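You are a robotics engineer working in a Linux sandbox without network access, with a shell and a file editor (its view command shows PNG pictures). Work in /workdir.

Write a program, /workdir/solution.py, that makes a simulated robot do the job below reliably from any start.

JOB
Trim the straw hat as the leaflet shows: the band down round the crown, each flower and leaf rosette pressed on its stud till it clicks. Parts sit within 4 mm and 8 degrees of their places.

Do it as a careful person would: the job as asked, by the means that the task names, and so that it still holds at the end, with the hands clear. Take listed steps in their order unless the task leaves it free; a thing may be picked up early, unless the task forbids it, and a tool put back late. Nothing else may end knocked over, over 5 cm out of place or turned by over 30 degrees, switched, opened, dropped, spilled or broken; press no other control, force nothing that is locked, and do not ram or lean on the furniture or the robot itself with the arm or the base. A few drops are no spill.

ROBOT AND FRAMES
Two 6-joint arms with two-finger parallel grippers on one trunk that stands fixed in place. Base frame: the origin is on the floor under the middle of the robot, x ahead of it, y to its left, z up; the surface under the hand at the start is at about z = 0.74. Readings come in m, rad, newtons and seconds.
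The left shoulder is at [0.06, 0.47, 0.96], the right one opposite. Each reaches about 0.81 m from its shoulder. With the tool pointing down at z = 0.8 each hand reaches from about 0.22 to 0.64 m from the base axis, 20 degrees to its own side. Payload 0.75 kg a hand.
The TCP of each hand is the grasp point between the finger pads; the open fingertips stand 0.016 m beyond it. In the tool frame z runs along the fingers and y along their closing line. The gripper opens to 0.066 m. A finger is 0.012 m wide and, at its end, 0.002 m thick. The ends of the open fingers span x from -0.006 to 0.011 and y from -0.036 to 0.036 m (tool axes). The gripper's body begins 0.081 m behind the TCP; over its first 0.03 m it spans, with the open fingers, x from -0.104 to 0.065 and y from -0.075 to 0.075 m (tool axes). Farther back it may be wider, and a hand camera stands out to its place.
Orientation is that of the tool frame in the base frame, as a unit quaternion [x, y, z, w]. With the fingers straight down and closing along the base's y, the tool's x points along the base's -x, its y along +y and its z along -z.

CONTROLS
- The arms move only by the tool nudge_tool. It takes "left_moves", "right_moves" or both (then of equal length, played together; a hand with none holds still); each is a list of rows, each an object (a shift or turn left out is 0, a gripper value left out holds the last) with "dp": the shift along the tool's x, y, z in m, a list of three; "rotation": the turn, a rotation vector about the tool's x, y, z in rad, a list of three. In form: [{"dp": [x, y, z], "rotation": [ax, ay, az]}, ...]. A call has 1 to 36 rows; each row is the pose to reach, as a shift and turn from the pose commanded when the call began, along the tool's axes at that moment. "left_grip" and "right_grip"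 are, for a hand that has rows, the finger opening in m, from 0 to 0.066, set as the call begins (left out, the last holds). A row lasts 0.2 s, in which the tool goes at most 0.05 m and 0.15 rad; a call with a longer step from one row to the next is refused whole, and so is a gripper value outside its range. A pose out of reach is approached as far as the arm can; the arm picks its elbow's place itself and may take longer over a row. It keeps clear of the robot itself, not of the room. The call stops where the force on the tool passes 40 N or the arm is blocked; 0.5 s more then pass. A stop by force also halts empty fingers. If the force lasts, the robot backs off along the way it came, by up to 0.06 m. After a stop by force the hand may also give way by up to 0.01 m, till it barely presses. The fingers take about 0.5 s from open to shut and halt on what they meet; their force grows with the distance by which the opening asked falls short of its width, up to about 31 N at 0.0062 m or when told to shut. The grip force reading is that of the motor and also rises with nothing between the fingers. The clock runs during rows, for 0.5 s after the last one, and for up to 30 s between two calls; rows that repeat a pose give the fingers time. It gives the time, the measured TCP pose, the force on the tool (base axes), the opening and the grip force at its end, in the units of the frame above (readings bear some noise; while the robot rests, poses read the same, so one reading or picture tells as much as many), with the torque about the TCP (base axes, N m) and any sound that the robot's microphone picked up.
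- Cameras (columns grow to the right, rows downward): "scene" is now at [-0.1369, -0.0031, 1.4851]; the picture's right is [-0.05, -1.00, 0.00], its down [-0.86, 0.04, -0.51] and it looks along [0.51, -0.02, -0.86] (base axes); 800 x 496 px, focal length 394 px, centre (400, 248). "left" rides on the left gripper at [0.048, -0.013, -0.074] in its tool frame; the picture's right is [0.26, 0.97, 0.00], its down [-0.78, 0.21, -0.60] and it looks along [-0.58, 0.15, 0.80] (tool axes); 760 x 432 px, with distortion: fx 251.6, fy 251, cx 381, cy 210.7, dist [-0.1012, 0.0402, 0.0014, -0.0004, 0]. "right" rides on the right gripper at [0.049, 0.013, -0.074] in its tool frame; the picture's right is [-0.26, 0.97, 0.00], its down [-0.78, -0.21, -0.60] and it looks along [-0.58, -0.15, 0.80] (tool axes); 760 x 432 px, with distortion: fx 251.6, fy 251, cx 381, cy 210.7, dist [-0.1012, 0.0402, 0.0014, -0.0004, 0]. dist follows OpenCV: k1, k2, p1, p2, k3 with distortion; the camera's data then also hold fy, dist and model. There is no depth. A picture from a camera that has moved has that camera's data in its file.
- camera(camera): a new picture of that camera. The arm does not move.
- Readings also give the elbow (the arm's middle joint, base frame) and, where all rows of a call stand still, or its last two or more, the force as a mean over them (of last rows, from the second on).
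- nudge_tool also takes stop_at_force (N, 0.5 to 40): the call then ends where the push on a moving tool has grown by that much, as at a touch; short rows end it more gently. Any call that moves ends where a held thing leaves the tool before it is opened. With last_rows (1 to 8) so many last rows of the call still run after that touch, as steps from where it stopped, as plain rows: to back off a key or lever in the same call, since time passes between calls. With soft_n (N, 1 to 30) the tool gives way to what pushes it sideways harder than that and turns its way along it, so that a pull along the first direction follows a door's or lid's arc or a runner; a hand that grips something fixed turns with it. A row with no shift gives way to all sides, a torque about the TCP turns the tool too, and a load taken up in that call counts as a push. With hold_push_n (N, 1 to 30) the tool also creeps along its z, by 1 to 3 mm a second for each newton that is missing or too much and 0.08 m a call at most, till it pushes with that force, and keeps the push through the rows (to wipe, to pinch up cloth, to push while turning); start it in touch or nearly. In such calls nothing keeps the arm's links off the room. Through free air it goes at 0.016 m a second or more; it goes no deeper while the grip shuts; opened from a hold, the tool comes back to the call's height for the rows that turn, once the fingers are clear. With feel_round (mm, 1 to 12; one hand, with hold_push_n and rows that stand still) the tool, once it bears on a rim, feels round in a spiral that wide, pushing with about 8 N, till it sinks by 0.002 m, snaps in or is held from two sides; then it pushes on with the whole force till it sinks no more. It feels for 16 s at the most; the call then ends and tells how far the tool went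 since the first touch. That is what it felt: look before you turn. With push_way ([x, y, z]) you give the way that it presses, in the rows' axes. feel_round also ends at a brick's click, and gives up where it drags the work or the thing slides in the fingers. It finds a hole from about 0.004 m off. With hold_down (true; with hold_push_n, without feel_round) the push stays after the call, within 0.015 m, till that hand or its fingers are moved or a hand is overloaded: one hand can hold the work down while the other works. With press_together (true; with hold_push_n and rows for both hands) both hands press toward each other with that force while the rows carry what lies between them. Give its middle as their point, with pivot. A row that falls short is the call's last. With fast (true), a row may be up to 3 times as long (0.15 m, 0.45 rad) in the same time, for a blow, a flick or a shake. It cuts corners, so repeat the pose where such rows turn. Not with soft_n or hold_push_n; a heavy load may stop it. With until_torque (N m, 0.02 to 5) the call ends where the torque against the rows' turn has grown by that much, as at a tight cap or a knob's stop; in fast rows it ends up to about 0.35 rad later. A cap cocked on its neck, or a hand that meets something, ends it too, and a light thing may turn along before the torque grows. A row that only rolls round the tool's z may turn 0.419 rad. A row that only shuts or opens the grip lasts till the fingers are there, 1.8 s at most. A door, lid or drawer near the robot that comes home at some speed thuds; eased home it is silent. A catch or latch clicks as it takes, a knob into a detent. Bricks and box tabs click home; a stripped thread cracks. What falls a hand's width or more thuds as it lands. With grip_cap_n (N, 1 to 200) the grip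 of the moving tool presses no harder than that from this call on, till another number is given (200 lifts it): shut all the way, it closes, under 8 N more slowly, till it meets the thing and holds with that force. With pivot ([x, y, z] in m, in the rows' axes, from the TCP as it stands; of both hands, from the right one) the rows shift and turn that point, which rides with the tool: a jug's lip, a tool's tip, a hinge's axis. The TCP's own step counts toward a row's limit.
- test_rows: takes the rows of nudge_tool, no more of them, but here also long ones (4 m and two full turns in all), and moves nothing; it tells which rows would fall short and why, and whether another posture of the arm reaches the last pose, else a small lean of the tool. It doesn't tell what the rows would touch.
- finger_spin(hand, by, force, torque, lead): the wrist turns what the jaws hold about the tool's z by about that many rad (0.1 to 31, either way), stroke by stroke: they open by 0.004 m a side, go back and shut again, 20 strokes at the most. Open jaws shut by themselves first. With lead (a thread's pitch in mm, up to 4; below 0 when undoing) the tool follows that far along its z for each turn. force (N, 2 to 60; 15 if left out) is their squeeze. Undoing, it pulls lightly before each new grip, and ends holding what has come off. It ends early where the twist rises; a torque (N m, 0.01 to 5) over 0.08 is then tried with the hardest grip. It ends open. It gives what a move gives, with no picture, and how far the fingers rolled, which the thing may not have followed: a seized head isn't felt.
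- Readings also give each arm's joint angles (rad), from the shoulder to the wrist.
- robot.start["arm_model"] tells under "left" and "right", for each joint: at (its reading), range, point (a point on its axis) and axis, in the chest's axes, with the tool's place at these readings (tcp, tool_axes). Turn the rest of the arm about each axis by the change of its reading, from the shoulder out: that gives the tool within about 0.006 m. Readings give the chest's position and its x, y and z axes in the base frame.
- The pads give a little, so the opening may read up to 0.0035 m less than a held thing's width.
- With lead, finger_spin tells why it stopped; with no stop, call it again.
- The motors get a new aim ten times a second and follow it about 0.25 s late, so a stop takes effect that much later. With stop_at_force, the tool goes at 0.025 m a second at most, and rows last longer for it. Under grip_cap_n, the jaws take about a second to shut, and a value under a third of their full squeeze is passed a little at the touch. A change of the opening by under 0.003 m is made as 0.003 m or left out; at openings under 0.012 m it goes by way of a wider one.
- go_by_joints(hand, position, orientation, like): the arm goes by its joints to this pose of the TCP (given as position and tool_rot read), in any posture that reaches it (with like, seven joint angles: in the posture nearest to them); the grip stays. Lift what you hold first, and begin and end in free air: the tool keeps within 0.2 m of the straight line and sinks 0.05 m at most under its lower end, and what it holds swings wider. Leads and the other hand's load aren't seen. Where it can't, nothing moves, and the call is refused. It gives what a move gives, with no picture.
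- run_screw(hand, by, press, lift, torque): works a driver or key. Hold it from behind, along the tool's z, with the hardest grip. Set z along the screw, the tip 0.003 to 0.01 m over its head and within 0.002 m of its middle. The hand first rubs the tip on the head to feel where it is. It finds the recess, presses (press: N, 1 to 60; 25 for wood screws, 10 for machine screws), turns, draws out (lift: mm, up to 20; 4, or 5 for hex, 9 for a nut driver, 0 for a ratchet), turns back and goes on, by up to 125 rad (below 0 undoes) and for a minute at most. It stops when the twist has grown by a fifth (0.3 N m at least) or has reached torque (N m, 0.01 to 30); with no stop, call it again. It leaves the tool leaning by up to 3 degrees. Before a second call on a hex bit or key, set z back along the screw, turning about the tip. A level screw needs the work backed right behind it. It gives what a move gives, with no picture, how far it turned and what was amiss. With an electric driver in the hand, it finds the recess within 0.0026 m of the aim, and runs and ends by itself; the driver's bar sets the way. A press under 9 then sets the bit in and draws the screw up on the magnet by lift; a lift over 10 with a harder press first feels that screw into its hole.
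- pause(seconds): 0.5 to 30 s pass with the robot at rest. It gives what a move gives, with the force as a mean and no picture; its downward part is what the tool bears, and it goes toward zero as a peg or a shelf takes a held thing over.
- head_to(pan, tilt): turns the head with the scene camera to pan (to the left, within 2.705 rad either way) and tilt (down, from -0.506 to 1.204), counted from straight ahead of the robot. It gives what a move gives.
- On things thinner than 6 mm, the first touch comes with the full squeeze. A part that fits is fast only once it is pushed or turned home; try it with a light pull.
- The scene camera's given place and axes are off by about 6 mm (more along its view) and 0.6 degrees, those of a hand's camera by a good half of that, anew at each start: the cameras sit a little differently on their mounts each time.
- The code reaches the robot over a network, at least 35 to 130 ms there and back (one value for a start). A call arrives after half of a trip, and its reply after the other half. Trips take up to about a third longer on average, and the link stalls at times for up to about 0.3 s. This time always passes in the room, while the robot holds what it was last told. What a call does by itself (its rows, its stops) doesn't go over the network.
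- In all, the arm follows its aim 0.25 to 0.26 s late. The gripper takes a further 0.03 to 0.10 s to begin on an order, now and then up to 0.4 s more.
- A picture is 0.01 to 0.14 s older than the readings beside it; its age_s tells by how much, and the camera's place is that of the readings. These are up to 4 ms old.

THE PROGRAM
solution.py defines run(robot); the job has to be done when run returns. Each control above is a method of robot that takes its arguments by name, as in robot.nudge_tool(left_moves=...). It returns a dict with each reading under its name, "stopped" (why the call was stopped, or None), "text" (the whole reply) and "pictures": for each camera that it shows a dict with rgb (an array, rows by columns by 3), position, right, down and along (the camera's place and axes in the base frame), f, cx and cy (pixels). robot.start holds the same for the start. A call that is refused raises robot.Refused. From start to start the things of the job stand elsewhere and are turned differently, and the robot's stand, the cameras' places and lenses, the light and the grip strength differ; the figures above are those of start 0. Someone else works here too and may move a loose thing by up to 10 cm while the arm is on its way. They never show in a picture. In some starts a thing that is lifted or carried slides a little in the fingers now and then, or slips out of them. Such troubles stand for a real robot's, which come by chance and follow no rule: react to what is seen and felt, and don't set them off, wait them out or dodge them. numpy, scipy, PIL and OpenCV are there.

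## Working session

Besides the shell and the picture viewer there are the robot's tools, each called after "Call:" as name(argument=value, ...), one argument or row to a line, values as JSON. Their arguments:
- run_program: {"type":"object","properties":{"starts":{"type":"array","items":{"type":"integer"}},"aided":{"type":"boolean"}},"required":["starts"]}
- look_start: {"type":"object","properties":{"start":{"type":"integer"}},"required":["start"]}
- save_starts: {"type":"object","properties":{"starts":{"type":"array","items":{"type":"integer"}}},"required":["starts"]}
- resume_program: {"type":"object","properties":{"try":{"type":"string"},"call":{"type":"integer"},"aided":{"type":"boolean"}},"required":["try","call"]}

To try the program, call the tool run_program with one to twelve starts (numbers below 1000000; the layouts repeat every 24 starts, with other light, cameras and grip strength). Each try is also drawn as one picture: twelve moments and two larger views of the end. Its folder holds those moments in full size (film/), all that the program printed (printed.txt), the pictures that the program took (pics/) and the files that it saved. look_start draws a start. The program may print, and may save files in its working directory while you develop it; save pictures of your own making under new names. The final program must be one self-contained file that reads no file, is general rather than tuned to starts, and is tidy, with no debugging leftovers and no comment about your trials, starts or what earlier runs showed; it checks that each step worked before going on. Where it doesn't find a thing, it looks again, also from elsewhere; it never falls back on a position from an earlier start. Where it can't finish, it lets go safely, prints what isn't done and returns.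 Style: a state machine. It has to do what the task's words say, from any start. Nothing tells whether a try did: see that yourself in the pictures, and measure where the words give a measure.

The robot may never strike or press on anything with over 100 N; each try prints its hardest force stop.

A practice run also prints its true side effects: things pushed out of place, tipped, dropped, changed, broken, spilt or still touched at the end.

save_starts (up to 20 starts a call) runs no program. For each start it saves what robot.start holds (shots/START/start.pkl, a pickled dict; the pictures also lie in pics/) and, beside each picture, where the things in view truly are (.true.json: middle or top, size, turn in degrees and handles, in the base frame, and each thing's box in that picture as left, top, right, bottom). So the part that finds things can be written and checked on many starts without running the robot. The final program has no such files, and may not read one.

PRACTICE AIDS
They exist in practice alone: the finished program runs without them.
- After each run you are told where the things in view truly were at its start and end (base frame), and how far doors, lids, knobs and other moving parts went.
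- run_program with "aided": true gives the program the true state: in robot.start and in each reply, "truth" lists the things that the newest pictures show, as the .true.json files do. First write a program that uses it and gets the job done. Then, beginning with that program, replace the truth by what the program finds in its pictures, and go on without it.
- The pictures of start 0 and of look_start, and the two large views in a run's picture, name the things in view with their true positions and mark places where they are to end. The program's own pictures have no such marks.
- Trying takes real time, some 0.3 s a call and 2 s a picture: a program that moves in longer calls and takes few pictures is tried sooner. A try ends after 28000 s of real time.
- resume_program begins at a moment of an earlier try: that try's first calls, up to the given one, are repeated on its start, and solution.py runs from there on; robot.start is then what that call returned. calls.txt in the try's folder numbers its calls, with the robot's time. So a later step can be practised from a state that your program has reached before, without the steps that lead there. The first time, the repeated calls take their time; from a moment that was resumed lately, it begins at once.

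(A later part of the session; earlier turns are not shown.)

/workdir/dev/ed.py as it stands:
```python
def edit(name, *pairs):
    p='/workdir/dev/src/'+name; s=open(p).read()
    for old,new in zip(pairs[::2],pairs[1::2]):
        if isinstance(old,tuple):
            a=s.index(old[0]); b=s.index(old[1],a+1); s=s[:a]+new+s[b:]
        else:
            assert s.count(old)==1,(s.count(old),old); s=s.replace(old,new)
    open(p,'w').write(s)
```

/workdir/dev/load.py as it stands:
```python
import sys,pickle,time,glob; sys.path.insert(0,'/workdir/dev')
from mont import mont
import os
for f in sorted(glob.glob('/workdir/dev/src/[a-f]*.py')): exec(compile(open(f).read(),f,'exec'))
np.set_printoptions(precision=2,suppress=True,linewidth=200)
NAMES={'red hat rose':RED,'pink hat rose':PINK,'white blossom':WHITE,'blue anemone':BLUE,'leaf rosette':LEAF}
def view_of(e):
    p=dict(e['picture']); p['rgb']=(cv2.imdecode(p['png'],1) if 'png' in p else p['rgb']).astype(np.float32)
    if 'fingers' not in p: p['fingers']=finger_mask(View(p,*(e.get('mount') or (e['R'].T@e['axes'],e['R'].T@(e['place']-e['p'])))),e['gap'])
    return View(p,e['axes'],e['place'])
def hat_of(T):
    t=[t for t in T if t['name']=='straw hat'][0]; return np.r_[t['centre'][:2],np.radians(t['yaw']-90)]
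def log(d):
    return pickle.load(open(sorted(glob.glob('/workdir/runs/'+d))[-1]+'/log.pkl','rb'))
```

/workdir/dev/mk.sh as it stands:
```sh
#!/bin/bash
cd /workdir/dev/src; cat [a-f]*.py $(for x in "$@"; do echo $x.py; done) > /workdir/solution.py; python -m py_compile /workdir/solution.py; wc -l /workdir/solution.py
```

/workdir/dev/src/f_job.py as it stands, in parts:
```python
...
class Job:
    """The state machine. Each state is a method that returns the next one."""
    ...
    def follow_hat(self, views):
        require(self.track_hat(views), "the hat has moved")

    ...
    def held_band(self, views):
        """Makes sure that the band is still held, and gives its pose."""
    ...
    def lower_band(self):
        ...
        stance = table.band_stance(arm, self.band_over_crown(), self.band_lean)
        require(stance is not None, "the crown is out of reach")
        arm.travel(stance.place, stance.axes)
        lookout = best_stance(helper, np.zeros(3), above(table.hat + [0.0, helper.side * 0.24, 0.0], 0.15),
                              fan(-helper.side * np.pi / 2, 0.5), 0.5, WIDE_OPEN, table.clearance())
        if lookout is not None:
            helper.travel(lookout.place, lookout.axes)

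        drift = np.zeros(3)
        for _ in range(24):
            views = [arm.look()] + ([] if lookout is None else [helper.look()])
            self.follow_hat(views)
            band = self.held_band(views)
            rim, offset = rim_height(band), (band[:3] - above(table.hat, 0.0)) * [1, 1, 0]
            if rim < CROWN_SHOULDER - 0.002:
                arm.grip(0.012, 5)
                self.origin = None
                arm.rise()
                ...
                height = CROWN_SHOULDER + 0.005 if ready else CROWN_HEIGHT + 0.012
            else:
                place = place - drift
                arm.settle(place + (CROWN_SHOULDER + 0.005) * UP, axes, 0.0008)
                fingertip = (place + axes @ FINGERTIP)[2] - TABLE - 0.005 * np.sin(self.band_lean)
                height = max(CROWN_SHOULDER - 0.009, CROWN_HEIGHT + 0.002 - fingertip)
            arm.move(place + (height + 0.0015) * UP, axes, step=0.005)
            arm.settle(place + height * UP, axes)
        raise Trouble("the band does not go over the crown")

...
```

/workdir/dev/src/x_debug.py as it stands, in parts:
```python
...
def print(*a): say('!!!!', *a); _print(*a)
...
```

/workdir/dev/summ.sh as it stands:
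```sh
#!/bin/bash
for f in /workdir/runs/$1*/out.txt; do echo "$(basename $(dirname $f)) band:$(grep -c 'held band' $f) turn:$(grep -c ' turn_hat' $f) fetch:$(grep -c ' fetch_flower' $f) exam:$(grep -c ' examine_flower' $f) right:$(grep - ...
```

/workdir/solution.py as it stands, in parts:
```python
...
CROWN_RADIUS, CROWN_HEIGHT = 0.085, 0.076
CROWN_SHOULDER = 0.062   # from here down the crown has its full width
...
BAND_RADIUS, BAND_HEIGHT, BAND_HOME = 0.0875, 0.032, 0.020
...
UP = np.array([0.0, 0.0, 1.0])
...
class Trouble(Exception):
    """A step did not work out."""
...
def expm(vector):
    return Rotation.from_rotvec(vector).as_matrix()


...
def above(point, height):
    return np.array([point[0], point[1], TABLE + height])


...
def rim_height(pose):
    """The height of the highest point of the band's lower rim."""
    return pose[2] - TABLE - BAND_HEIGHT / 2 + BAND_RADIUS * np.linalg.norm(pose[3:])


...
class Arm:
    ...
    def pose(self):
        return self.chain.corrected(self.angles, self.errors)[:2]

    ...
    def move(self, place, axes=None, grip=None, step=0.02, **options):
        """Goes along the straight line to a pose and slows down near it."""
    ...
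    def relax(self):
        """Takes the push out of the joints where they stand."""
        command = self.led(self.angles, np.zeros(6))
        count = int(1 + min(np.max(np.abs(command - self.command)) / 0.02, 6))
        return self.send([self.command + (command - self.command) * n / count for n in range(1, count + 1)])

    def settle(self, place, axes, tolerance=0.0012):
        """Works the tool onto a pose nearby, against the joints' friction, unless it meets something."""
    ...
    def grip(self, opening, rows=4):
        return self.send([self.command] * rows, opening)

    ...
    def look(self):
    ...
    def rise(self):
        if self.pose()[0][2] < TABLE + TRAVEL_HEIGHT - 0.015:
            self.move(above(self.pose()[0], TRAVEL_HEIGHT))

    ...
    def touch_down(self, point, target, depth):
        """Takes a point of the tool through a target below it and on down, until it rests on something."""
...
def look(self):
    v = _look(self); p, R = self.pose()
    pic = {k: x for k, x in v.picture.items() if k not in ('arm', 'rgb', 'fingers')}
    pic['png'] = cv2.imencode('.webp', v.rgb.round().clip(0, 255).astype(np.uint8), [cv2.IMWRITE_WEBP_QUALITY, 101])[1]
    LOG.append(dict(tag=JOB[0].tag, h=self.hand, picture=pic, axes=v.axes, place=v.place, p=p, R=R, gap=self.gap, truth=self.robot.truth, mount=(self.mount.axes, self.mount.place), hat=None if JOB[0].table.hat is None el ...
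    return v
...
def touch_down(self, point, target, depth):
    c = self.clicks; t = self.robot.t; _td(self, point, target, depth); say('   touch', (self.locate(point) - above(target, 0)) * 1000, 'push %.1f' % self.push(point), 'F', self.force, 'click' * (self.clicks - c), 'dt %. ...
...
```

View /tmp/a.png

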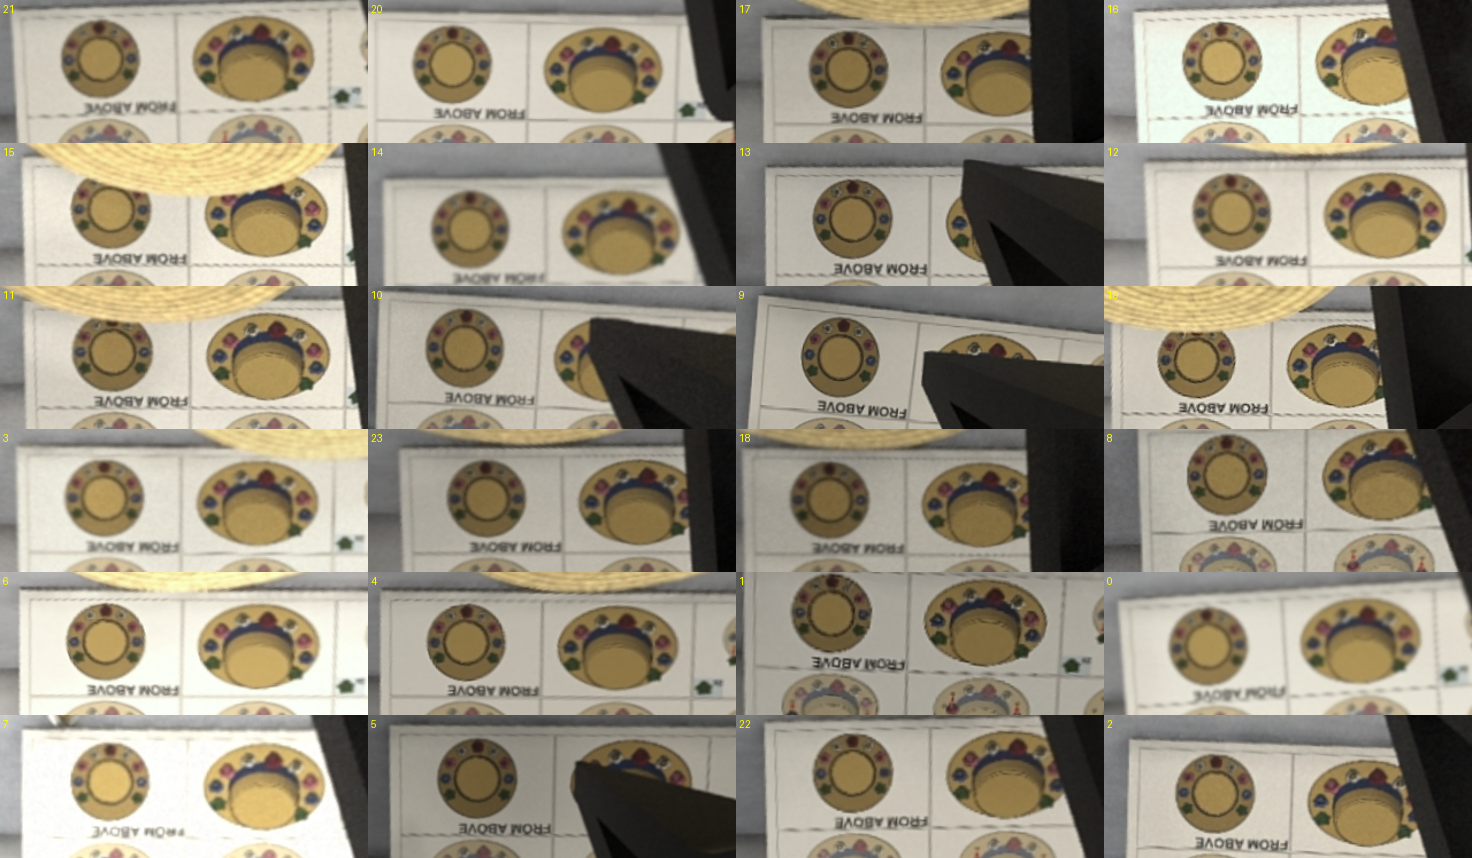

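Call:
run_program(
  starts=[210,214,215,216,217,218,219,220,221,222,223,224],
  aided=true,
)

```text
start 210: the program ran to its end; ended at 1251 s after 716 calls; force stops 0; side effects: none; picture: runs/031_start210/film.png
truly, at the start (base frame, m): straw hat middle [0.507, -0.067, 0.778], turned -94.0 degrees; blue hat band middle [0.496, 0.321, 0.756], turned -176.0 degrees; leaf rosette middle [0.36, -0.372, 0.752], turned 149.0 degrees; blue anemone middle [0.45, -0.313, 0.751], turned 125.0 degrees; pink hat rose middle [0.557, 0.177, 0.756], turned -150.0 degrees; white blossom middle [0.631, -0.49, 0.751], turned -53.0 degrees; red hat rose middle [0.678, -0.309, 0.758], turned 13.0 degrees; white blossom middle [0.605, -0.275, 0.751], turned -68.0 degrees; pink hat rose middle [0.432, -0.431, 0.756], turned -66.0 degrees; blue anemone middle [0.677, 0.22, 0.751], turned -98.0 degrees; leaf rosette middle [0.564, -0.363, 0.752], turned 67.0 degrees
truly, at the end (base frame, m): straw hat middle [0.456, -0.026, 0.778], turned -96.0 degrees; blue hat band middle [0.456, -0.025, 0.76], turned -175.0 degrees; leaf rosette middle [0.525, 0.07, 0.757], turned -148.0 degrees; blue anemone middle [0.444, -0.146, 0.756], turned -105.0 degrees; pink hat rose middle [0.407, 0.083, 0.761], turned 176.0 degrees; white blossom middle [0.359, 0.044, 0.756], turned -65.0 degrees; red hat rose middle [0.337, -0.014, 0.763], turned -7.0 degrees; white blossom middle [0.347, -0.075, 0.756], turned -43.0 degrees; pink hat rose middle [0.386, -0.123, 0.761], turned 91.0 degrees; blue anemone middle [0.468, 0.093, 0.756], turned -170.0 degrees; leaf rosette middle [0.504, -0.137, 0.757], turned -141.0 degrees
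The hat is trimmed.

start 214: the program ran to its end; ended at 1495 s after 835 calls; force stops 0; side effects: none; picture: runs/031_start214/film.png
truly, at the start (base frame, m): straw hat middle [0.513, -0.037, 0.778], turned -177.0 degrees; blue hat band middle [0.554, 0.366, 0.756], turned 68.0 degrees; leaf rosette middle [0.317, -0.173, 0.752], turned 2.0 degrees; blue anemone middle [0.497, -0.254, 0.751], turned 66.0 degrees; pink hat rose middle [0.632, 0.207, 0.756], turned 89.0 degrees; white blossom middle [0.634, -0.425, 0.751], turned 21.0 degrees; red hat rose middle [0.61, -0.36, 0.758], turned 91.0 degrees; white blossom middle [0.403, -0.361, 0.751], turned -98.0 degrees; pink hat rose middle [0.467, -0.373, 0.756], turned -63.0 degrees; blue anemone middle [0.363, 0.208, 0.751], turned -171.0 degrees; leaf rosette middle [0.371, -0.492, 0.752], turned 83.0 degrees
truly, at the end (base frame, m): straw hat middle [0.471, -0.021, 0.778], turned -102.0 degrees; blue hat band middle [0.47, -0.021, 0.76], turned 138.0 degrees; leaf rosette middle [0.507, -0.134, 0.757], turned 131.0 degrees; blue anemone middle [0.446, -0.139, 0.756], turned 168.0 degrees; pink hat rose middle [0.434, 0.093, 0.761], turned 23.0 degrees; white blossom middle [0.357, -0.058, 0.756], turned 54.0 degrees; red hat rose middle [0.353, 0.004, 0.763], turned 98.0 degrees; white blossom middle [0.382, 0.059, 0.756], turned -23.0 degrees; pink hat rose middle [0.39, -0.111, 0.761], turned 71.0 degrees; blue anemone middle [0.496, 0.096, 0.756], turned -160.0 degrees; leaf rosette middle [0.549, 0.068, 0.757], turned 179.0 degrees
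The hat is trimmed.

start 215: the program ran to its end; ended at 1035 s after 569 calls; force stops 0; side effects: none; picture: runs/031_start215/film.png
truly, at the start (base frame, m): straw hat middle [0.413, -0.038, 0.778], turned -90.0 degrees; blue hat band middle [0.357, 0.38, 0.756], turned 64.0 degrees; leaf rosette middle [0.25, -0.241, 0.752], turned 163.0 degrees; blue anemone middle [0.482, -0.509, 0.751], turned -168.0 degrees; pink hat rose middle [0.447, 0.187, 0.756], turned 131.0 degrees; white blossom middle [0.627, -0.264, 0.751], turned 145.0 degrees; red hat rose middle [0.469, -0.363, 0.758], turned -2.0 degrees; white blossom middle [0.519, -0.245, 0.751], turned -66.0 degrees; pink hat rose middle [0.614, -0.163, 0.756], turned 83.0 degrees; blue anemone middle [0.544, 0.325, 0.751], turned -169.0 degrees; leaf rosette middle [0.402, -0.447, 0.752], turned -57.0 degrees; leaflet middle [0.758, 0.036, 0.873], turned -88.0 degrees
truly, at the end (base frame, m): straw hat middle [0.414, -0.038, 0.778], turned -91.0 degrees; blue hat band middle [0.415, -0.038, 0.76], turned -65.0 degrees; leaf rosette middle [0.477, 0.066, 0.757], turned 27.0 degrees; blue anemone middle [0.412, -0.158, 0.756], turned -15.0 degrees; pink hat rose middle [0.355, 0.066, 0.761], turned 129.0 degrees; white blossom middle [0.311, 0.023, 0.756], turned 86.0 degrees; red hat rose middle [0.294, -0.037, 0.763], turned 44.0 degrees; white blossom middle [0.309, -0.097, 0.756], turned -12.0 degrees; pink hat rose middle [0.353, -0.141, 0.761], turned 152.0 degrees; blue anemone middle [0.415, 0.082, 0.756], turned 169.0 degrees; leaf rosette middle [0.471, -0.142, 0.757], turned 128.0 degrees; drilled block middle [0.508, 0.855, 0.761], turned -90.0 degrees
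The hat is trimmed.

start 216: the program ran to its end; ended at 1070 s after 573 calls; force stops 0; side effects: none; picture: runs/031_start216/film.png
truly, at the start (base frame, m): straw hat middle [0.491, 0.004, 0.778], turned -92.0 degrees; blue hat band middle [0.394, 0.277, 0.756], turned -86.0 degrees; leaf rosette middle [0.39, -0.197, 0.752], turned 66.0 degrees; blue anemone middle [0.277, -0.413, 0.751], turned -39.0 degrees; pink hat rose middle [0.646, 0.352, 0.756], turned 0.0 degrees; white blossom middle [0.522, -0.412, 0.751], turned 106.0 degrees; red hat rose middle [0.488, -0.313, 0.758], turned -61.0 degrees; white blossom middle [0.295, -0.125, 0.751], turned 92.0 degrees; pink hat rose middle [0.443, -0.417, 0.756], turned 85.0 degrees; blue anemone middle [0.553, 0.244, 0.751], turned -76.0 degrees; leaf rosette middle [0.489, -0.231, 0.752], turned -108.0 degrees
truly, at the end (base frame, m): straw hat middle [0.493, 0.005, 0.778], turned -92.0 degrees; blue hat band middle [0.494, 0.005, 0.76], turned -109.0 degrees; leaf rosette middle [0.556, 0.109, 0.757], turned 94.0 degrees; blue anemone middle [0.489, -0.115, 0.756], turned -55.0 degrees; pink hat rose middle [0.437, 0.111, 0.761], turned -69.0 degrees; white blossom middle [0.387, -0.051, 0.756], turned -163.0 degrees; red hat rose middle [0.373, 0.009, 0.763], turned -22.0 degrees; white blossom middle [0.391, 0.069, 0.756], turned 99.0 degrees; pink hat rose middle [0.429, -0.097, 0.761], turned -126.0 degrees; blue anemone middle [0.497, 0.125, 0.756], turned -122.0 degrees; leaf rosette middle [0.551, -0.101, 0.757], turned 9.0 degrees; drilled block middle [0.508, 0.855, 0.761], turned -90.0 degrees
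The hat is trimmed.

start 217: the program ran to its end; ended at 1126 s after 638 calls; force stops 0; side effects: none; picture: runs/031_start217/film.png
truly, at the start (base frame, m): straw hat middle [0.501, -0.05, 0.778], turned -94.0 degrees; blue hat band middle [0.452, 0.25, 0.756], turned -91.0 degrees; leaf rosette middle [0.415, -0.323, 0.752], turned -99.0 degrees; blue anemone middle [0.526, -0.339, 0.751], turned 89.0 degrees; pink hat rose middle [0.584, 0.222, 0.756], turned -161.0 degrees; white blossom middle [0.444, -0.413, 0.751], turned -158.0 degrees; red hat rose middle [0.512, -0.261, 0.758], turned 55.0 degrees; white blossom middle [0.618, -0.256, 0.751], turned 135.0 degrees; pink hat rose middle [0.569, -0.431, 0.756], turned -165.0 degrees; leaf rosette middle [0.374, -0.41, 0.752], turned 92.0 degrees
truly, at the end (base frame, m): straw hat middle [0.446, -0.021, 0.778], turned -93.0 degrees; blue hat band middle [0.446, -0.02, 0.76], turned -81.0 degrees; leaf rosette middle [0.501, -0.127, 0.757], turned 65.0 degrees; blue anemone middle [0.44, -0.141, 0.756], turned -150.0 degrees; pink hat rose middle [0.392, 0.086, 0.761], turned 163.0 degrees; white blossom middle [0.346, 0.045, 0.756], turned -109.0 degrees; red hat rose middle [0.326, -0.014, 0.763], turned 78.0 degrees; white blossom middle [0.339, -0.075, 0.756], turned 170.0 degrees; pink hat rose middle [0.381, -0.122, 0.761], turned -24.0 degrees; blue anemone middle [0.453, 0.099, 0.756], turned -65.0 degrees; leaf rosette middle [0.51, 0.08, 0.757], turned 156.0 degrees
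The hat is trimmed.

start 218: the program ran to its end; ended at 1430 s after 797 calls; force stops 0; side effects: none; picture: runs/031_start218/film.png
truly, at the start (base frame, m): straw hat middle [0.335, -0.044, 0.778], turned 178.0 degrees; blue hat band middle [0.363, 0.367, 0.756], turned 22.0 degrees; leaf rosette middle [0.332, -0.243, 0.752], turned -75.0 degrees; blue anemone middle [0.41, -0.239, 0.751], turned 3.0 degrees; pink hat rose middle [0.358, 0.175, 0.756], turned -115.0 degrees; white blossom middle [0.543, -0.409, 0.751], turned 159.0 degrees; red hat rose middle [0.257, -0.266, 0.758], turned 68.0 degrees; white blossom middle [0.46, -0.308, 0.751], turned 137.0 degrees; pink hat rose middle [0.386, -0.417, 0.756], turned 93.0 degrees; blue anemone middle [0.534, 0.238, 0.751], turned 135.0 degrees; leaf rosette middle [0.317, -0.406, 0.752], turned -108.0 degrees; leaflet middle [0.689, -0.057, 0.873], turned -86.0 degrees
truly, at the end (base frame, m): straw hat middle [0.435, -0.009, 0.778], turned -110.0 degrees; blue hat band middle [0.436, -0.008, 0.76], turned 56.0 degrees; leaf rosette middle [0.457, -0.126, 0.757], turned 63.0 degrees; blue anemone middle [0.394, -0.122, 0.756], turned 125.0 degrees; pink hat rose middle [0.414, 0.109, 0.761], turned -99.0 degrees; white blossom middle [0.317, -0.03, 0.756], turned -116.0 degrees; red hat rose middle [0.322, 0.032, 0.763], turned -89.0 degrees; white blossom middle [0.358, 0.083, 0.756], turned -154.0 degrees; pink hat rose middle [0.344, -0.087, 0.761], turned 15.0 degrees; blue anemone middle [0.476, 0.104, 0.756], turned 80.0 degrees; leaf rosette middle [0.526, 0.069, 0.757], turned 137.0 degrees; drilled block middle [0.458, 0.855, 0.761], turned -90.0 degrees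; large orange ribbon reel middle [0.728, -0.458, 0.753], turned -70.0 degrees; black stock box middle [0.728, 0.402, 0.769], turned -93.0 degrees
The hat is trimmed.

start 219: the program ran to its end; ended at 1167 s after 628 calls; force stops 0; side effects: none; picture: runs/031_start219/film.png
truly, at the start (base frame, m): straw hat middle [0.492, -0.029, 0.778], turned -92.0 degrees; blue hat band middle [0.379, 0.278, 0.756], turned 96.0 degrees; leaf rosette middle [0.312, -0.265, 0.752], turned -136.0 degrees; blue anemone middle [0.519, -0.349, 0.751], turned 101.0 degrees; pink hat rose middle [0.554, 0.22, 0.756], turned -72.0 degrees; white blossom middle [0.385, -0.493, 0.751], turned 2.0 degrees; red hat rose middle [0.306, -0.349, 0.758], turned -110.0 degrees; white blossom middle [0.497, -0.47, 0.751], turned 25.0 degrees; pink hat rose middle [0.578, -0.253, 0.756], turned 84.0 degrees; blue anemone middle [0.594, 0.383, 0.751], turned -136.0 degrees; leaf rosette middle [0.429, -0.23, 0.752], turned -117.0 degrees
truly, at the end (base frame, m): straw hat middle [0.462, -0.003, 0.778], turned -104.0 degrees; blue hat band middle [0.463, -0.003, 0.76], turned 67.0 degrees; leaf rosette middle [0.547, 0.081, 0.757], turned -66.0 degrees; blue anemone middle [0.432, -0.119, 0.756], turned -131.0 degrees; pink hat rose middle [0.43, 0.112, 0.761], turned -100.0 degrees; white blossom middle [0.376, 0.081, 0.756], turned 111.0 degrees; red hat rose middle [0.346, 0.027, 0.763], turned -69.0 degrees; white blossom middle [0.347, -0.035, 0.756], turned 120.0 degrees; pink hat rose middle [0.378, -0.089, 0.761], turned 175.0 degrees; blue anemone middle [0.492, 0.113, 0.756], turned 170.0 degrees; leaf rosette middle [0.496, -0.118, 0.757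], turned 15.0 degrees
The hat is trimmed.

start 220: the program ran to its end; ended at 1235 s after 716 calls; force stops 0; side effects: none; picture: runs/031_start220/film.png
truly, at the start (base frame, m): straw hat middle [0.5, -0.019, 0.778], turned -91.0 degrees; blue hat band middle [0.466, 0.271, 0.756], turned 86.0 degrees; leaf rosette middle [0.383, -0.443, 0.752], turned -60.0 degrees; blue anemone middle [0.642, -0.36, 0.751], turned -151.0 degrees; pink hat rose middle [0.66, 0.224, 0.756], turned -13.0 degrees; white blossom middle [0.543, -0.296, 0.751], turned 56.0 degrees; red hat rose middle [0.513, -0.397, 0.758], turned -81.0 degrees; white blossom middle [0.389, -0.279, 0.751], turned -94.0 degrees; pink hat rose middle [0.547, -0.216, 0.756], turned -98.0 degrees; blue anemone middle [0.676, 0.34, 0.751], turned 139.0 degrees; leaf rosette middle [0.472, -0.249, 0.752], turned 156.0 degrees
truly, at the end (base frame, m): straw hat middle [0.499, -0.024, 0.778], turned -91.0 degrees; blue hat band middle [0.498, -0.024, 0.76], turned 51.0 degrees; leaf rosette middle [0.562, 0.08, 0.757], turned 33.0 degrees; blue anemone middle [0.497, -0.144, 0.756], turned -42.0 degrees; pink hat rose middle [0.44, 0.081, 0.761], turned -60.0 degrees; white blossom middle [0.394, -0.082, 0.756], turned 126.0 degrees; red hat rose middle [0.379, -0.022, 0.763], turned -30.0 degrees; white blossom middle [0.396, 0.038, 0.756], turned -5.0 degrees; pink hat rose middle [0.437, -0.127, 0.761], turned 3.0 degrees; blue anemone middle [0.5, 0.096, 0.756], turned 52.0 degrees; leaf rosette middle [0.558, -0.13, 0.757], turned -64.0 degrees
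fetch_band: the band is not in the fingers
The hat is trimmed.

start 221: the program ran to its end; ended at 1195 s after 654 calls; force stops 0; side effects: none; picture: runs/031_start221/film.png
truly, at the start (base frame, m): straw hat middle [0.432, -0.125, 0.778], turned -89.0 degrees; blue hat band middle [0.369, 0.214, 0.756], turned 173.0 degrees; leaf rosette middle [0.588, -0.431, 0.752], turned -48.0 degrees; blue anemone middle [0.341, -0.537, 0.751], turned 85.0 degrees; pink hat rose middle [0.641, 0.254, 0.756], turned 166.0 degrees; white blossom middle [0.391, -0.45, 0.751], turned -91.0 degrees; red hat rose middle [0.469, -0.463, 0.758], turned -48.0 degrees; white blossom middle [0.317, -0.441, 0.751], turned -55.0 degrees; pink hat rose middle [0.333, -0.337, 0.756], turned 161.0 degrees; blue anemone middle [0.653, 0.136, 0.751], turned -16.0 degrees; leaf rosette middle [0.465, -0.359, 0.752], turned -76.0 degrees
truly, at the end (base frame, m): straw hat middle [0.444, -0.004, 0.778], turned -88.0 degrees; blue hat band middle [0.444, -0.005, 0.76], turned -168.0 degrees; leaf rosette middle [0.507, -0.104, 0.757], turned 109.0 degrees; blue anemone middle [0.448, -0.124, 0.756], turned -90.0 degrees; pink hat rose middle [0.38, 0.098, 0.761], turned 91.0 degrees; white blossom middle [0.338, 0.052, 0.756], turned -31.0 degrees; red hat rose middle [0.324, -0.008, 0.763], turned 15.0 degrees; white blossom middle [0.342, -0.068, 0.756], turned 74.0 degrees; pink hat rose middle [0.388, -0.11, 0.761], turned -52.0 degrees; blue anemone middle [0.439, 0.116, 0.756], turned -81.0 degrees; leaf rosette middle [0.501, 0.101, 0.757], turned -39.0 degrees; drilled block middle [0.508, 0.755, 0.761], turned -90.0 degrees
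The hat is trimmed.

start 222: the program ran to its end; ended at 1258 s after 720 calls; force stops 0; side effects: none; picture: runs/031_start222/film.png
truly, at the start (base frame, m): straw hat middle [0.507, -0.008, 0.778], turned -93.0 degrees; blue hat band middle [0.436, 0.296, 0.756], turned -78.0 degrees; leaf rosette middle [0.577, -0.364, 0.752], turned 82.0 degrees; blue anemone middle [0.539, -0.22, 0.751], turned 60.0 degrees; pink hat rose middle [0.646, 0.247, 0.756], turned -29.0 degrees; white blossom middle [0.537, -0.297, 0.751], turned -75.0 degrees; red hat rose middle [0.514, -0.467, 0.758], turned 71.0 degrees; white blossom middle [0.388, -0.21, 0.751], turned 85.0 degrees; pink hat rose middle [0.621, -0.224, 0.756], turned -111.0 degrees; blue anemone middle [0.609, 0.401, 0.751], turned -33.0 degrees; leaf rosette middle [0.376, -0.34, 0.752], turned -104.0 degrees; drilled block middle [0.608, 0.855, 0.761], turned -90.0 degrees
truly, at the end (base frame, m): straw hat middle [0.48, 0.007, 0.778], turned -105.0 degrees; blue hat band middle [0.479, 0.008, 0.76], turned -120.0 degrees; leaf rosette middle [0.509, -0.11, 0.757], turned -146.0 degrees; blue anemone middle [0.448, -0.108, 0.756], turned 156.0 degrees; pink hat rose middle [0.45, 0.123, 0.761], turned -103.0 degrees; white blossom middle [0.364, -0.023, 0.756], turned -20.0 degrees; red hat rose middle [0.364, 0.039, 0.763], turned 116.0 degrees; white blossom middle [0.396, 0.093, 0.756], turned 129.0 degrees; pink hat rose middle [0.395, -0.077, 0.761], turned -61.0 degrees; blue anemone middle [0.512, 0.123, 0.756], turned -99.0 degrees; leaf rosette middle [0.567, 0.091, 0.757], turned -8.0 degrees
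The hat is trimmed.

start 223: the program ran to its end; ended at 1071 s after 606 calls; force stops 0; side effects: none; picture: runs/031_start223/film.png
truly, at the start (base frame, m): straw hat middle [0.472, -0.034, 0.778], turned -91.0 degrees; blue hat band middle [0.438, 0.252, 0.756], turned -95.0 degrees; leaf rosette middle [0.698, -0.331, 0.752], turned 103.0 degrees; blue anemone middle [0.38, -0.234, 0.751], turned 140.0 degrees; pink hat rose middle [0.61, 0.193, 0.756], turned 105.0 degrees; white blossom middle [0.457, -0.41, 0.751], turned -38.0 degrees; red hat rose middle [0.555, -0.41, 0.758], turned -160.0 degrees; white blossom middle [0.63, -0.242, 0.751], turned -43.0 degrees; pink hat rose middle [0.31, -0.384, 0.756], turned 109.0 degrees; leaf rosette middle [0.48, -0.278, 0.752], turned -167.0 degrees
truly, at the end (base frame, m): straw hat middle [0.467, -0.035, 0.778], turned -90.0 degrees; blue hat band middle [0.466, -0.034, 0.76], turned -113.0 degrees; leaf rosette middle [0.525, -0.14, 0.757], turned -150.0 degrees; blue anemone middle [0.466, -0.155, 0.756], turned -99.0 degrees; pink hat rose middle [0.407, 0.069, 0.761], turned 43.0 degrees; white blossom middle [0.363, 0.025, 0.756], turned 21.0 degrees; red hat rose middle [0.347, -0.035, 0.763], turned -116.0 degrees; white blossom middle [0.362, -0.095, 0.756], turned -15.0 degrees; pink hat rose middle [0.406, -0.139, 0.761], turned -91.0 degrees; blue anemone middle [0.467, 0.085, 0.756], turned -78.0 degrees; leaf rosette middle [0.526, 0.067, 0.757], turned -127.0 degrees
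The hat is trimmed.

start 224: the program ran to its end; ended at 1031 s after 571 calls; force stops 0; side effects: none; picture: runs/031_start224/film.png
truly, at the start (base frame, m): straw hat middle [0.415, -0.028, 0.778], turned -94.0 degrees; blue hat band middle [0.332, 0.304, 0.756], turned -74.0 degrees; leaf rosette middle [0.297, -0.387, 0.752], turned -118.0 degrees; blue anemone middle [0.388, -0.429, 0.751], turned -165.0 degrees; pink hat rose middle [0.49, 0.271, 0.756], turned -113.0 degrees; white blossom middle [0.607, -0.301, 0.751], turned -121.0 degrees; red hat rose middle [0.314, -0.249, 0.758], turned 70.0 degrees; white blossom middle [0.468, -0.274, 0.751], turned -28.0 degrees; pink hat rose middle [0.374, -0.327, 0.756], turned 38.0 degrees; blue anemone middle [0.648, 0.23, 0.751], turned -128.0 degrees; leaf rosette middle [0.5, -0.376, 0.752], turned 106.0 degrees
truly, at the end (base frame, m): straw hat middle [0.415, -0.031, 0.778], turned -94.0 degrees; blue hat band middle [0.416, -0.031, 0.76], turned 152.0 degrees; leaf rosette middle [0.482, 0.067, 0.757], turned -67.0 degrees; blue anemone middle [0.407, -0.151, 0.756], turned 2.0 degrees; pink hat rose middle [0.362, 0.077, 0.761], turned -129.0 degrees; white blossom middle [0.315, 0.036, 0.756], turned 178.0 degrees; red hat rose middle [0.295, -0.023, 0.763], turned 98.0 degrees; white blossom middle [0.307, -0.084, 0.756], turned 43.0 degrees; pink hat rose middle [0.349, -0.131, 0.761], turned 177.0 degrees; blue anemone middle [0.422, 0.089, 0.756], turned 162.0 degrees; leaf rosette middle [0.468, -0.14, 0.757], turned -91.0 degrees; drilled block middle [0.508, 0.855, 0.761], turned -90.0 degrees
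The hat is trimmed.
```

```bash
cd /workdir/runs; rm -rf */pics; /workdir/dev/summ.sh 031; grep -n -B3 -A9 "not in the fingers" 031_start220/out.txt | sed 's/  */ /g' | cut -c1-200; grep -h "   touch" 03[01]*/out.txt | python -c "
import sys,re,numpy as np
r=[(list(map(float,re.search(r'\[([^]]*)\]',l)[1].split())),'click' in l) for l in sys.stdin]
a=np.array([x for x,c in r]); print(len(r), 'stalled on pin', ((a[:,2]>8.5)&(a[:,2]<20)).sum())"
```

```text
031_start210 band:19 turn:1 fetch:10 exam:0 right:0 setdown:1 touch:10 top:0 push:0 survey:0 holdbad:0 trouble:1
031_start214 band:6 turn:7 fetch:11 exam:0 right:0 setdown:2 touch:11 top:0 push:0 survey:0 holdbad:0 trouble:1
031_start215 band:5 turn:0 fetch:10 exam:0 right:0 setdown:1 touch:10 top:0 push:0 survey:0 holdbad:0 trouble:1
031_start216 band:5 turn:1 fetch:10 exam:0 right:0 setdown:1 touch:10 top:0 push:0 survey:0 holdbad:0 trouble:1
031_start217 band:5 turn:1 fetch:10 exam:0 right:0 setdown:1 touch:11 top:0 push:0 survey:0 holdbad:0 trouble:1
031_start218 band:5 turn:6 fetch:11 exam:0 right:0 setdown:2 touch:13 top:0 push:0 survey:0 holdbad:0 trouble:1
031_start219 band:5 turn:1 fetch:11 exam:0 right:0 setdown:2 touch:11 top:0 push:0 survey:0 holdbad:0 trouble:1
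031_start220 band:5 turn:1 fetch:11 exam:0 right:0 setdown:2 touch:11 top:0 push:0 survey:1 holdbad:0 trouble:2
031_start221 band:5 turn:2 fetch:10 exam:0 right:0 setdown:1 touch:11 top:0 push:0 survey:0 holdbad:0 trouble:1
031_start222 band:5 turn:2 fetch:11 exam:0 right:0 setdown:2 touch:12 top:0 push:0 survey:0 holdbad:0 trouble:1
031_start223 band:5 turn:0 fetch:11 exam:1 right:0 setdown:1 touch:10 top:0 push:0 survey:0 holdbad:0 trouble:1
031_start224 band:5 turn:0 fetch:10 exam:0 right:0 setdown:1 touch:10 top:0 push:0 survey:0 holdbad:0 trouble:1
8- leaflet [765. -10. -12.] (0.7484999999999999, -0.006, -11.0) band [476.9 260.8 753.8 0.2 -0.3] [0.466, 0.271, 0.756]
9- flowers 9 blu[688 325 740] lea[ 377 -451 740] red[ 511 -410 740] blu[ 640 -375 740] whi[ 542 -308 740] lea[ 474 -261 740] whi[ 388 -288 740] pin[ 548 -229 740] pin[670 209 740]
10-t=169 call=118 pic=22 fetch_band
11:!!!! fetch_band: the band is not in the fingers
12-t=205 call=129 pic=24 recover
13-t=207 call=131 pic=24 survey
14- hat [504.7 -30.7] 178.0 true ([0.5, -0.019], 179.0)
15- leaflet [765. -5. -12.] (0.7484999999999999, -0.006, -11.0) band [513.9 298.5 754.5 0.2 -0.3] [0.502, 0.309, 0.756]
16- flowers 9 pin[669 210 740] lea[ 377 -451 740] whi[ 389 -288 740] red[ 511 -410 740] pin[ 548 -229 740] blu[ 639 -375 740] whi[ 542 -308 740] lea[ 474 -261 740] blu[688 324 740]
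17-t=323 call=212 pic=42 fetch_band
18- held band 43 [511.1 292.7 858.8 0.1 -1. ] hat [504.7 -30.7] ([0.499, 0.305, 0.861], 0)
19-t=350 call=223 pic=44 lower_band
20- held band 45 [501.3 -33. 867.3 -0.3 -0.3] hat [505.3 -30.7] ([0.496, -0.021, 0.868], 0)
266 stalled on pin 16
```

```bash
cd /workdir/runs; grep -A22 "lower_band" 031_start210/out.txt | sed 's/  */ /g' | cut -c1-160; python - <<'E'
import sys; sys.path.insert(0,'/workdir/dev')
from load import *
L=log('031_start210')
for i,e in enumerate(L):
    if e['tag']=='lower_band' and e['gap']<0.02: print(i,e['h'],np.degrees(e['picture']['angles']).round(1),e['p']*1000)
E
```

```text
t=204 call=128 pic=24 lower_band
 held band 25 [511.8 -64.7 870. -0.5 0.1] hat [508.2 -70.4] ([0.51, -0.059, 0.871], 0)
 held band 27 [509.4 -70.5 843.4 0.2 -0.2] hat [508.2 -70.6] ([0.508, -0.066, 0.844], 0)
 held band 29 [508.4 -71.9 823.4 -0.3 0.5] hat [508.1 -70.2] ([0.507, -0.066, 0.824], 0)
 held band 31 [508.9 -71.4 817.5 0.1 0.1] hat [508. -70.3] ([0.508, -0.066, 0.818], 1)
 held band 33 [508.6 -71.8 823. 0.1 0.2] hat [508.1 -70.3] ([0.508, -0.066, 0.824], 1)
 held band 35 [508.8 -71.1 818. -0.3 -0.9] hat [508.7 -70.2] ([0.508, -0.066, 0.819], 1)
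 held band 37 [509.8 -72.5 826.2 -0.1 -0.4] hat [508.8 -70.2] ([0.509, -0.067, 0.827], 1)
 held band 39 [508.8 -70.5 818. 0. -0.1] hat [508. -69.1] ([0.508, -0.065, 0.819], 1)
 held band 41 [509.5 -72.3 825.8 -0.1 -0. ] hat [508.3 -69.1] ([0.509, -0.067, 0.827], 0)
 held band 43 [508. -68.8 816.7 -0.1 -0.6] hat [508.8 -68. ] ([0.507, -0.063, 0.818], 1)
 held band 45 [508.7 -69.6 821.3 0.1 -0.4] hat [508.7 -68.1] ([0.508, -0.064, 0.822], 1)
 held band 47 [509.1 -67.2 816.8 -0.2 -0.1] hat [508.1 -65.1] ([0.508, -0.062, 0.817], 0)
 held band 49 [509.1 -68.6 823.8 -0.2 0. ] hat [508.1 -65.2] ([0.508, -0.063, 0.825], 0)
 held band 51 [508. -63.9 815.9 -0. 0. ] hat [507.8 -61.4] ([0.507, -0.058, 0.817], 0)
 held band 53 [508.7 -64.8 822. -0.1 -0. ] hat [508.1 -61.5] ([0.508, -0.059, 0.823], 0)
 held band 55 [508.8 -60.3 816.8 -0.1 -0.1] hat [508.8 -59. ] ([0.508, -0.055, 0.818], 0)
 held band 57 [509.6 -60.9 822.9 0. -0.1] hat [508.7 -58.9] ([0.509, -0.055, 0.824], 0)
 held band 59 [508.3 -57.6 815.6 -0. 0.1] hat [508.6 -56.7] ([0.507, -0.052, 0.816], 0)
t=371 call=245 pic=60 check_band
 band True [507.5 -55. 760.6 0.8 1. ] ([0.507, -0.052, 0.76], 0)
t=410 call=267 pic=64 turn_hat
 stroke ('left', -1, array([457.5, -24.8, 176.5]))
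24 left [ 45.8  54.2  39.9  26.4  74.6 -64. ] [428.57 -36.1  890.22]
26 left [ 46.6  56.7  40.   26.1  72.1 -64. ] [426.09 -43.06 863.45]
28 left [ 46.6  57.8  41.7  26.8  69.6 -65.6] [425.59 -43.51 843.95]
30 left [ 46.7  58.1  42.2  26.3  68.8 -65.9] [426.03 -42.89 837.5 ]
32 left [ 46.7  58.   41.2  26.3  70.  -65.4] [425.81 -43.23 843.38]
34 left [ 46.7  57.7  43.3  26.4  68.  -66.6] [425.83 -42.3  836.31]
36 left [ 46.7  57.8  41.2  26.1  69.8 -65.8] [426.9  -43.63 845.37]
38 left [ 46.5  58.   42.4  26.5  69.1 -66.9] [426.14 -41.28 837.54]
40 left [ 46.5  58.1  40.6  26.4  70.6 -66.2] [427.29 -42.54 845.53]
42 left [ 46.4  57.5  43.7  26.6  68.6 -68. ] [425.71 -38.48 835.5 ]
44 left [ 46.4  57.5  42.6  26.4  69.6 -67.6] [426.52 -38.98 840.8 ]
46 left [ 46.   57.4  43.8  27.   69.  -68.8] [427.12 -36.1  836.38]
48 left [ 46.   57.5  42.3  26.9  70.4 -68.3] [427.29 -37.06 843.66]
50 left [ 45.8  56.7  45.3  27.1  68.7 -69.5] [426.19 -32.43 835.88]
52 left [ 45.8  56.7  44.2  27.   69.7 -69.2] [427.04 -33.12 841.75]
54 left [ 45.5  55.9  46.8  27.3  68.1 -70.2] [426.95 -28.89 836.44]
56 left [ 45.5  55.9  45.4  27.   69.4 -69.5] [427.76 -29.47 842.77]
58 left [ 45.3  55.6  47.5  27.4  68.1 -70.7] [426.69 -26.05 835.59]
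```

```bash
cd /workdir/dev; cp ../solution.py solution_031.py; python - <<'E'
from ed import edit
edit('f_job.py',
('        drift = np.zeros(3)\n','        raise Trouble("the band does not go over'),
'''        drift, lowered = np.zeros(3), False
        for _ in range(20):
            views = [arm.look()] + ([] if lookout is None else [helper.look()])
            self.follow_hat(views)
            band = self.held_band(views)
            rim, offset = rim_height(band), (band[:3] - above(table.hat, 0.0)) * [1, 1, 0]
            if rim < CROWN_SHOULDER - 0.003:
                arm.grip(0.012, 5)
                self.origin = None
                arm.rise()
                return self.check_band
            place, axes = arm.pose()
            middle = axes.T @ (band[:3] - place)
            if lowered:   # it has caught on the crown's shoulder
                drift = np.clip(drift + 0.4 * offset, -0.0015, 0.0015)
                arm.relax()
                arm.move(place + 0.006 * UP, axes, step=0.003)
            lowered = not lowered and rim < CROWN_HEIGHT - 0.002
            if lowered:
                arm.touch_down(middle, above(table.hat, CROWN_SHOULDER + BAND_HEIGHT / 2) - drift, 0.008)
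                continue
            centred = (np.linalg.norm(offset) < 0.0028 and np.linalg.norm(band[3:]) < 0.04
                       and rim < CROWN_HEIGHT + 0.022)
            height = CROWN_SHOULDER + 0.007 if centred else CROWN_HEIGHT + 0.012
            axes = expm(-np.r_[band[3:], 0.0]) @ axes
            place = above(table.hat, height + BAND_HEIGHT / 2) - axes @ middle
            arm.move(place + 0.0015 * UP, axes, step=0.005)
            arm.settle(place, axes)
''')
E
cat > src/x10.py <<'E'


_ch = Job.choose
def choose(self):
    return None if self.band_on else _ch(self)
Job.choose = choose
Job.report = lambda self: None
E
./mk.sh x_debug x10
```

```text
2173 /workdir/solution.py
```

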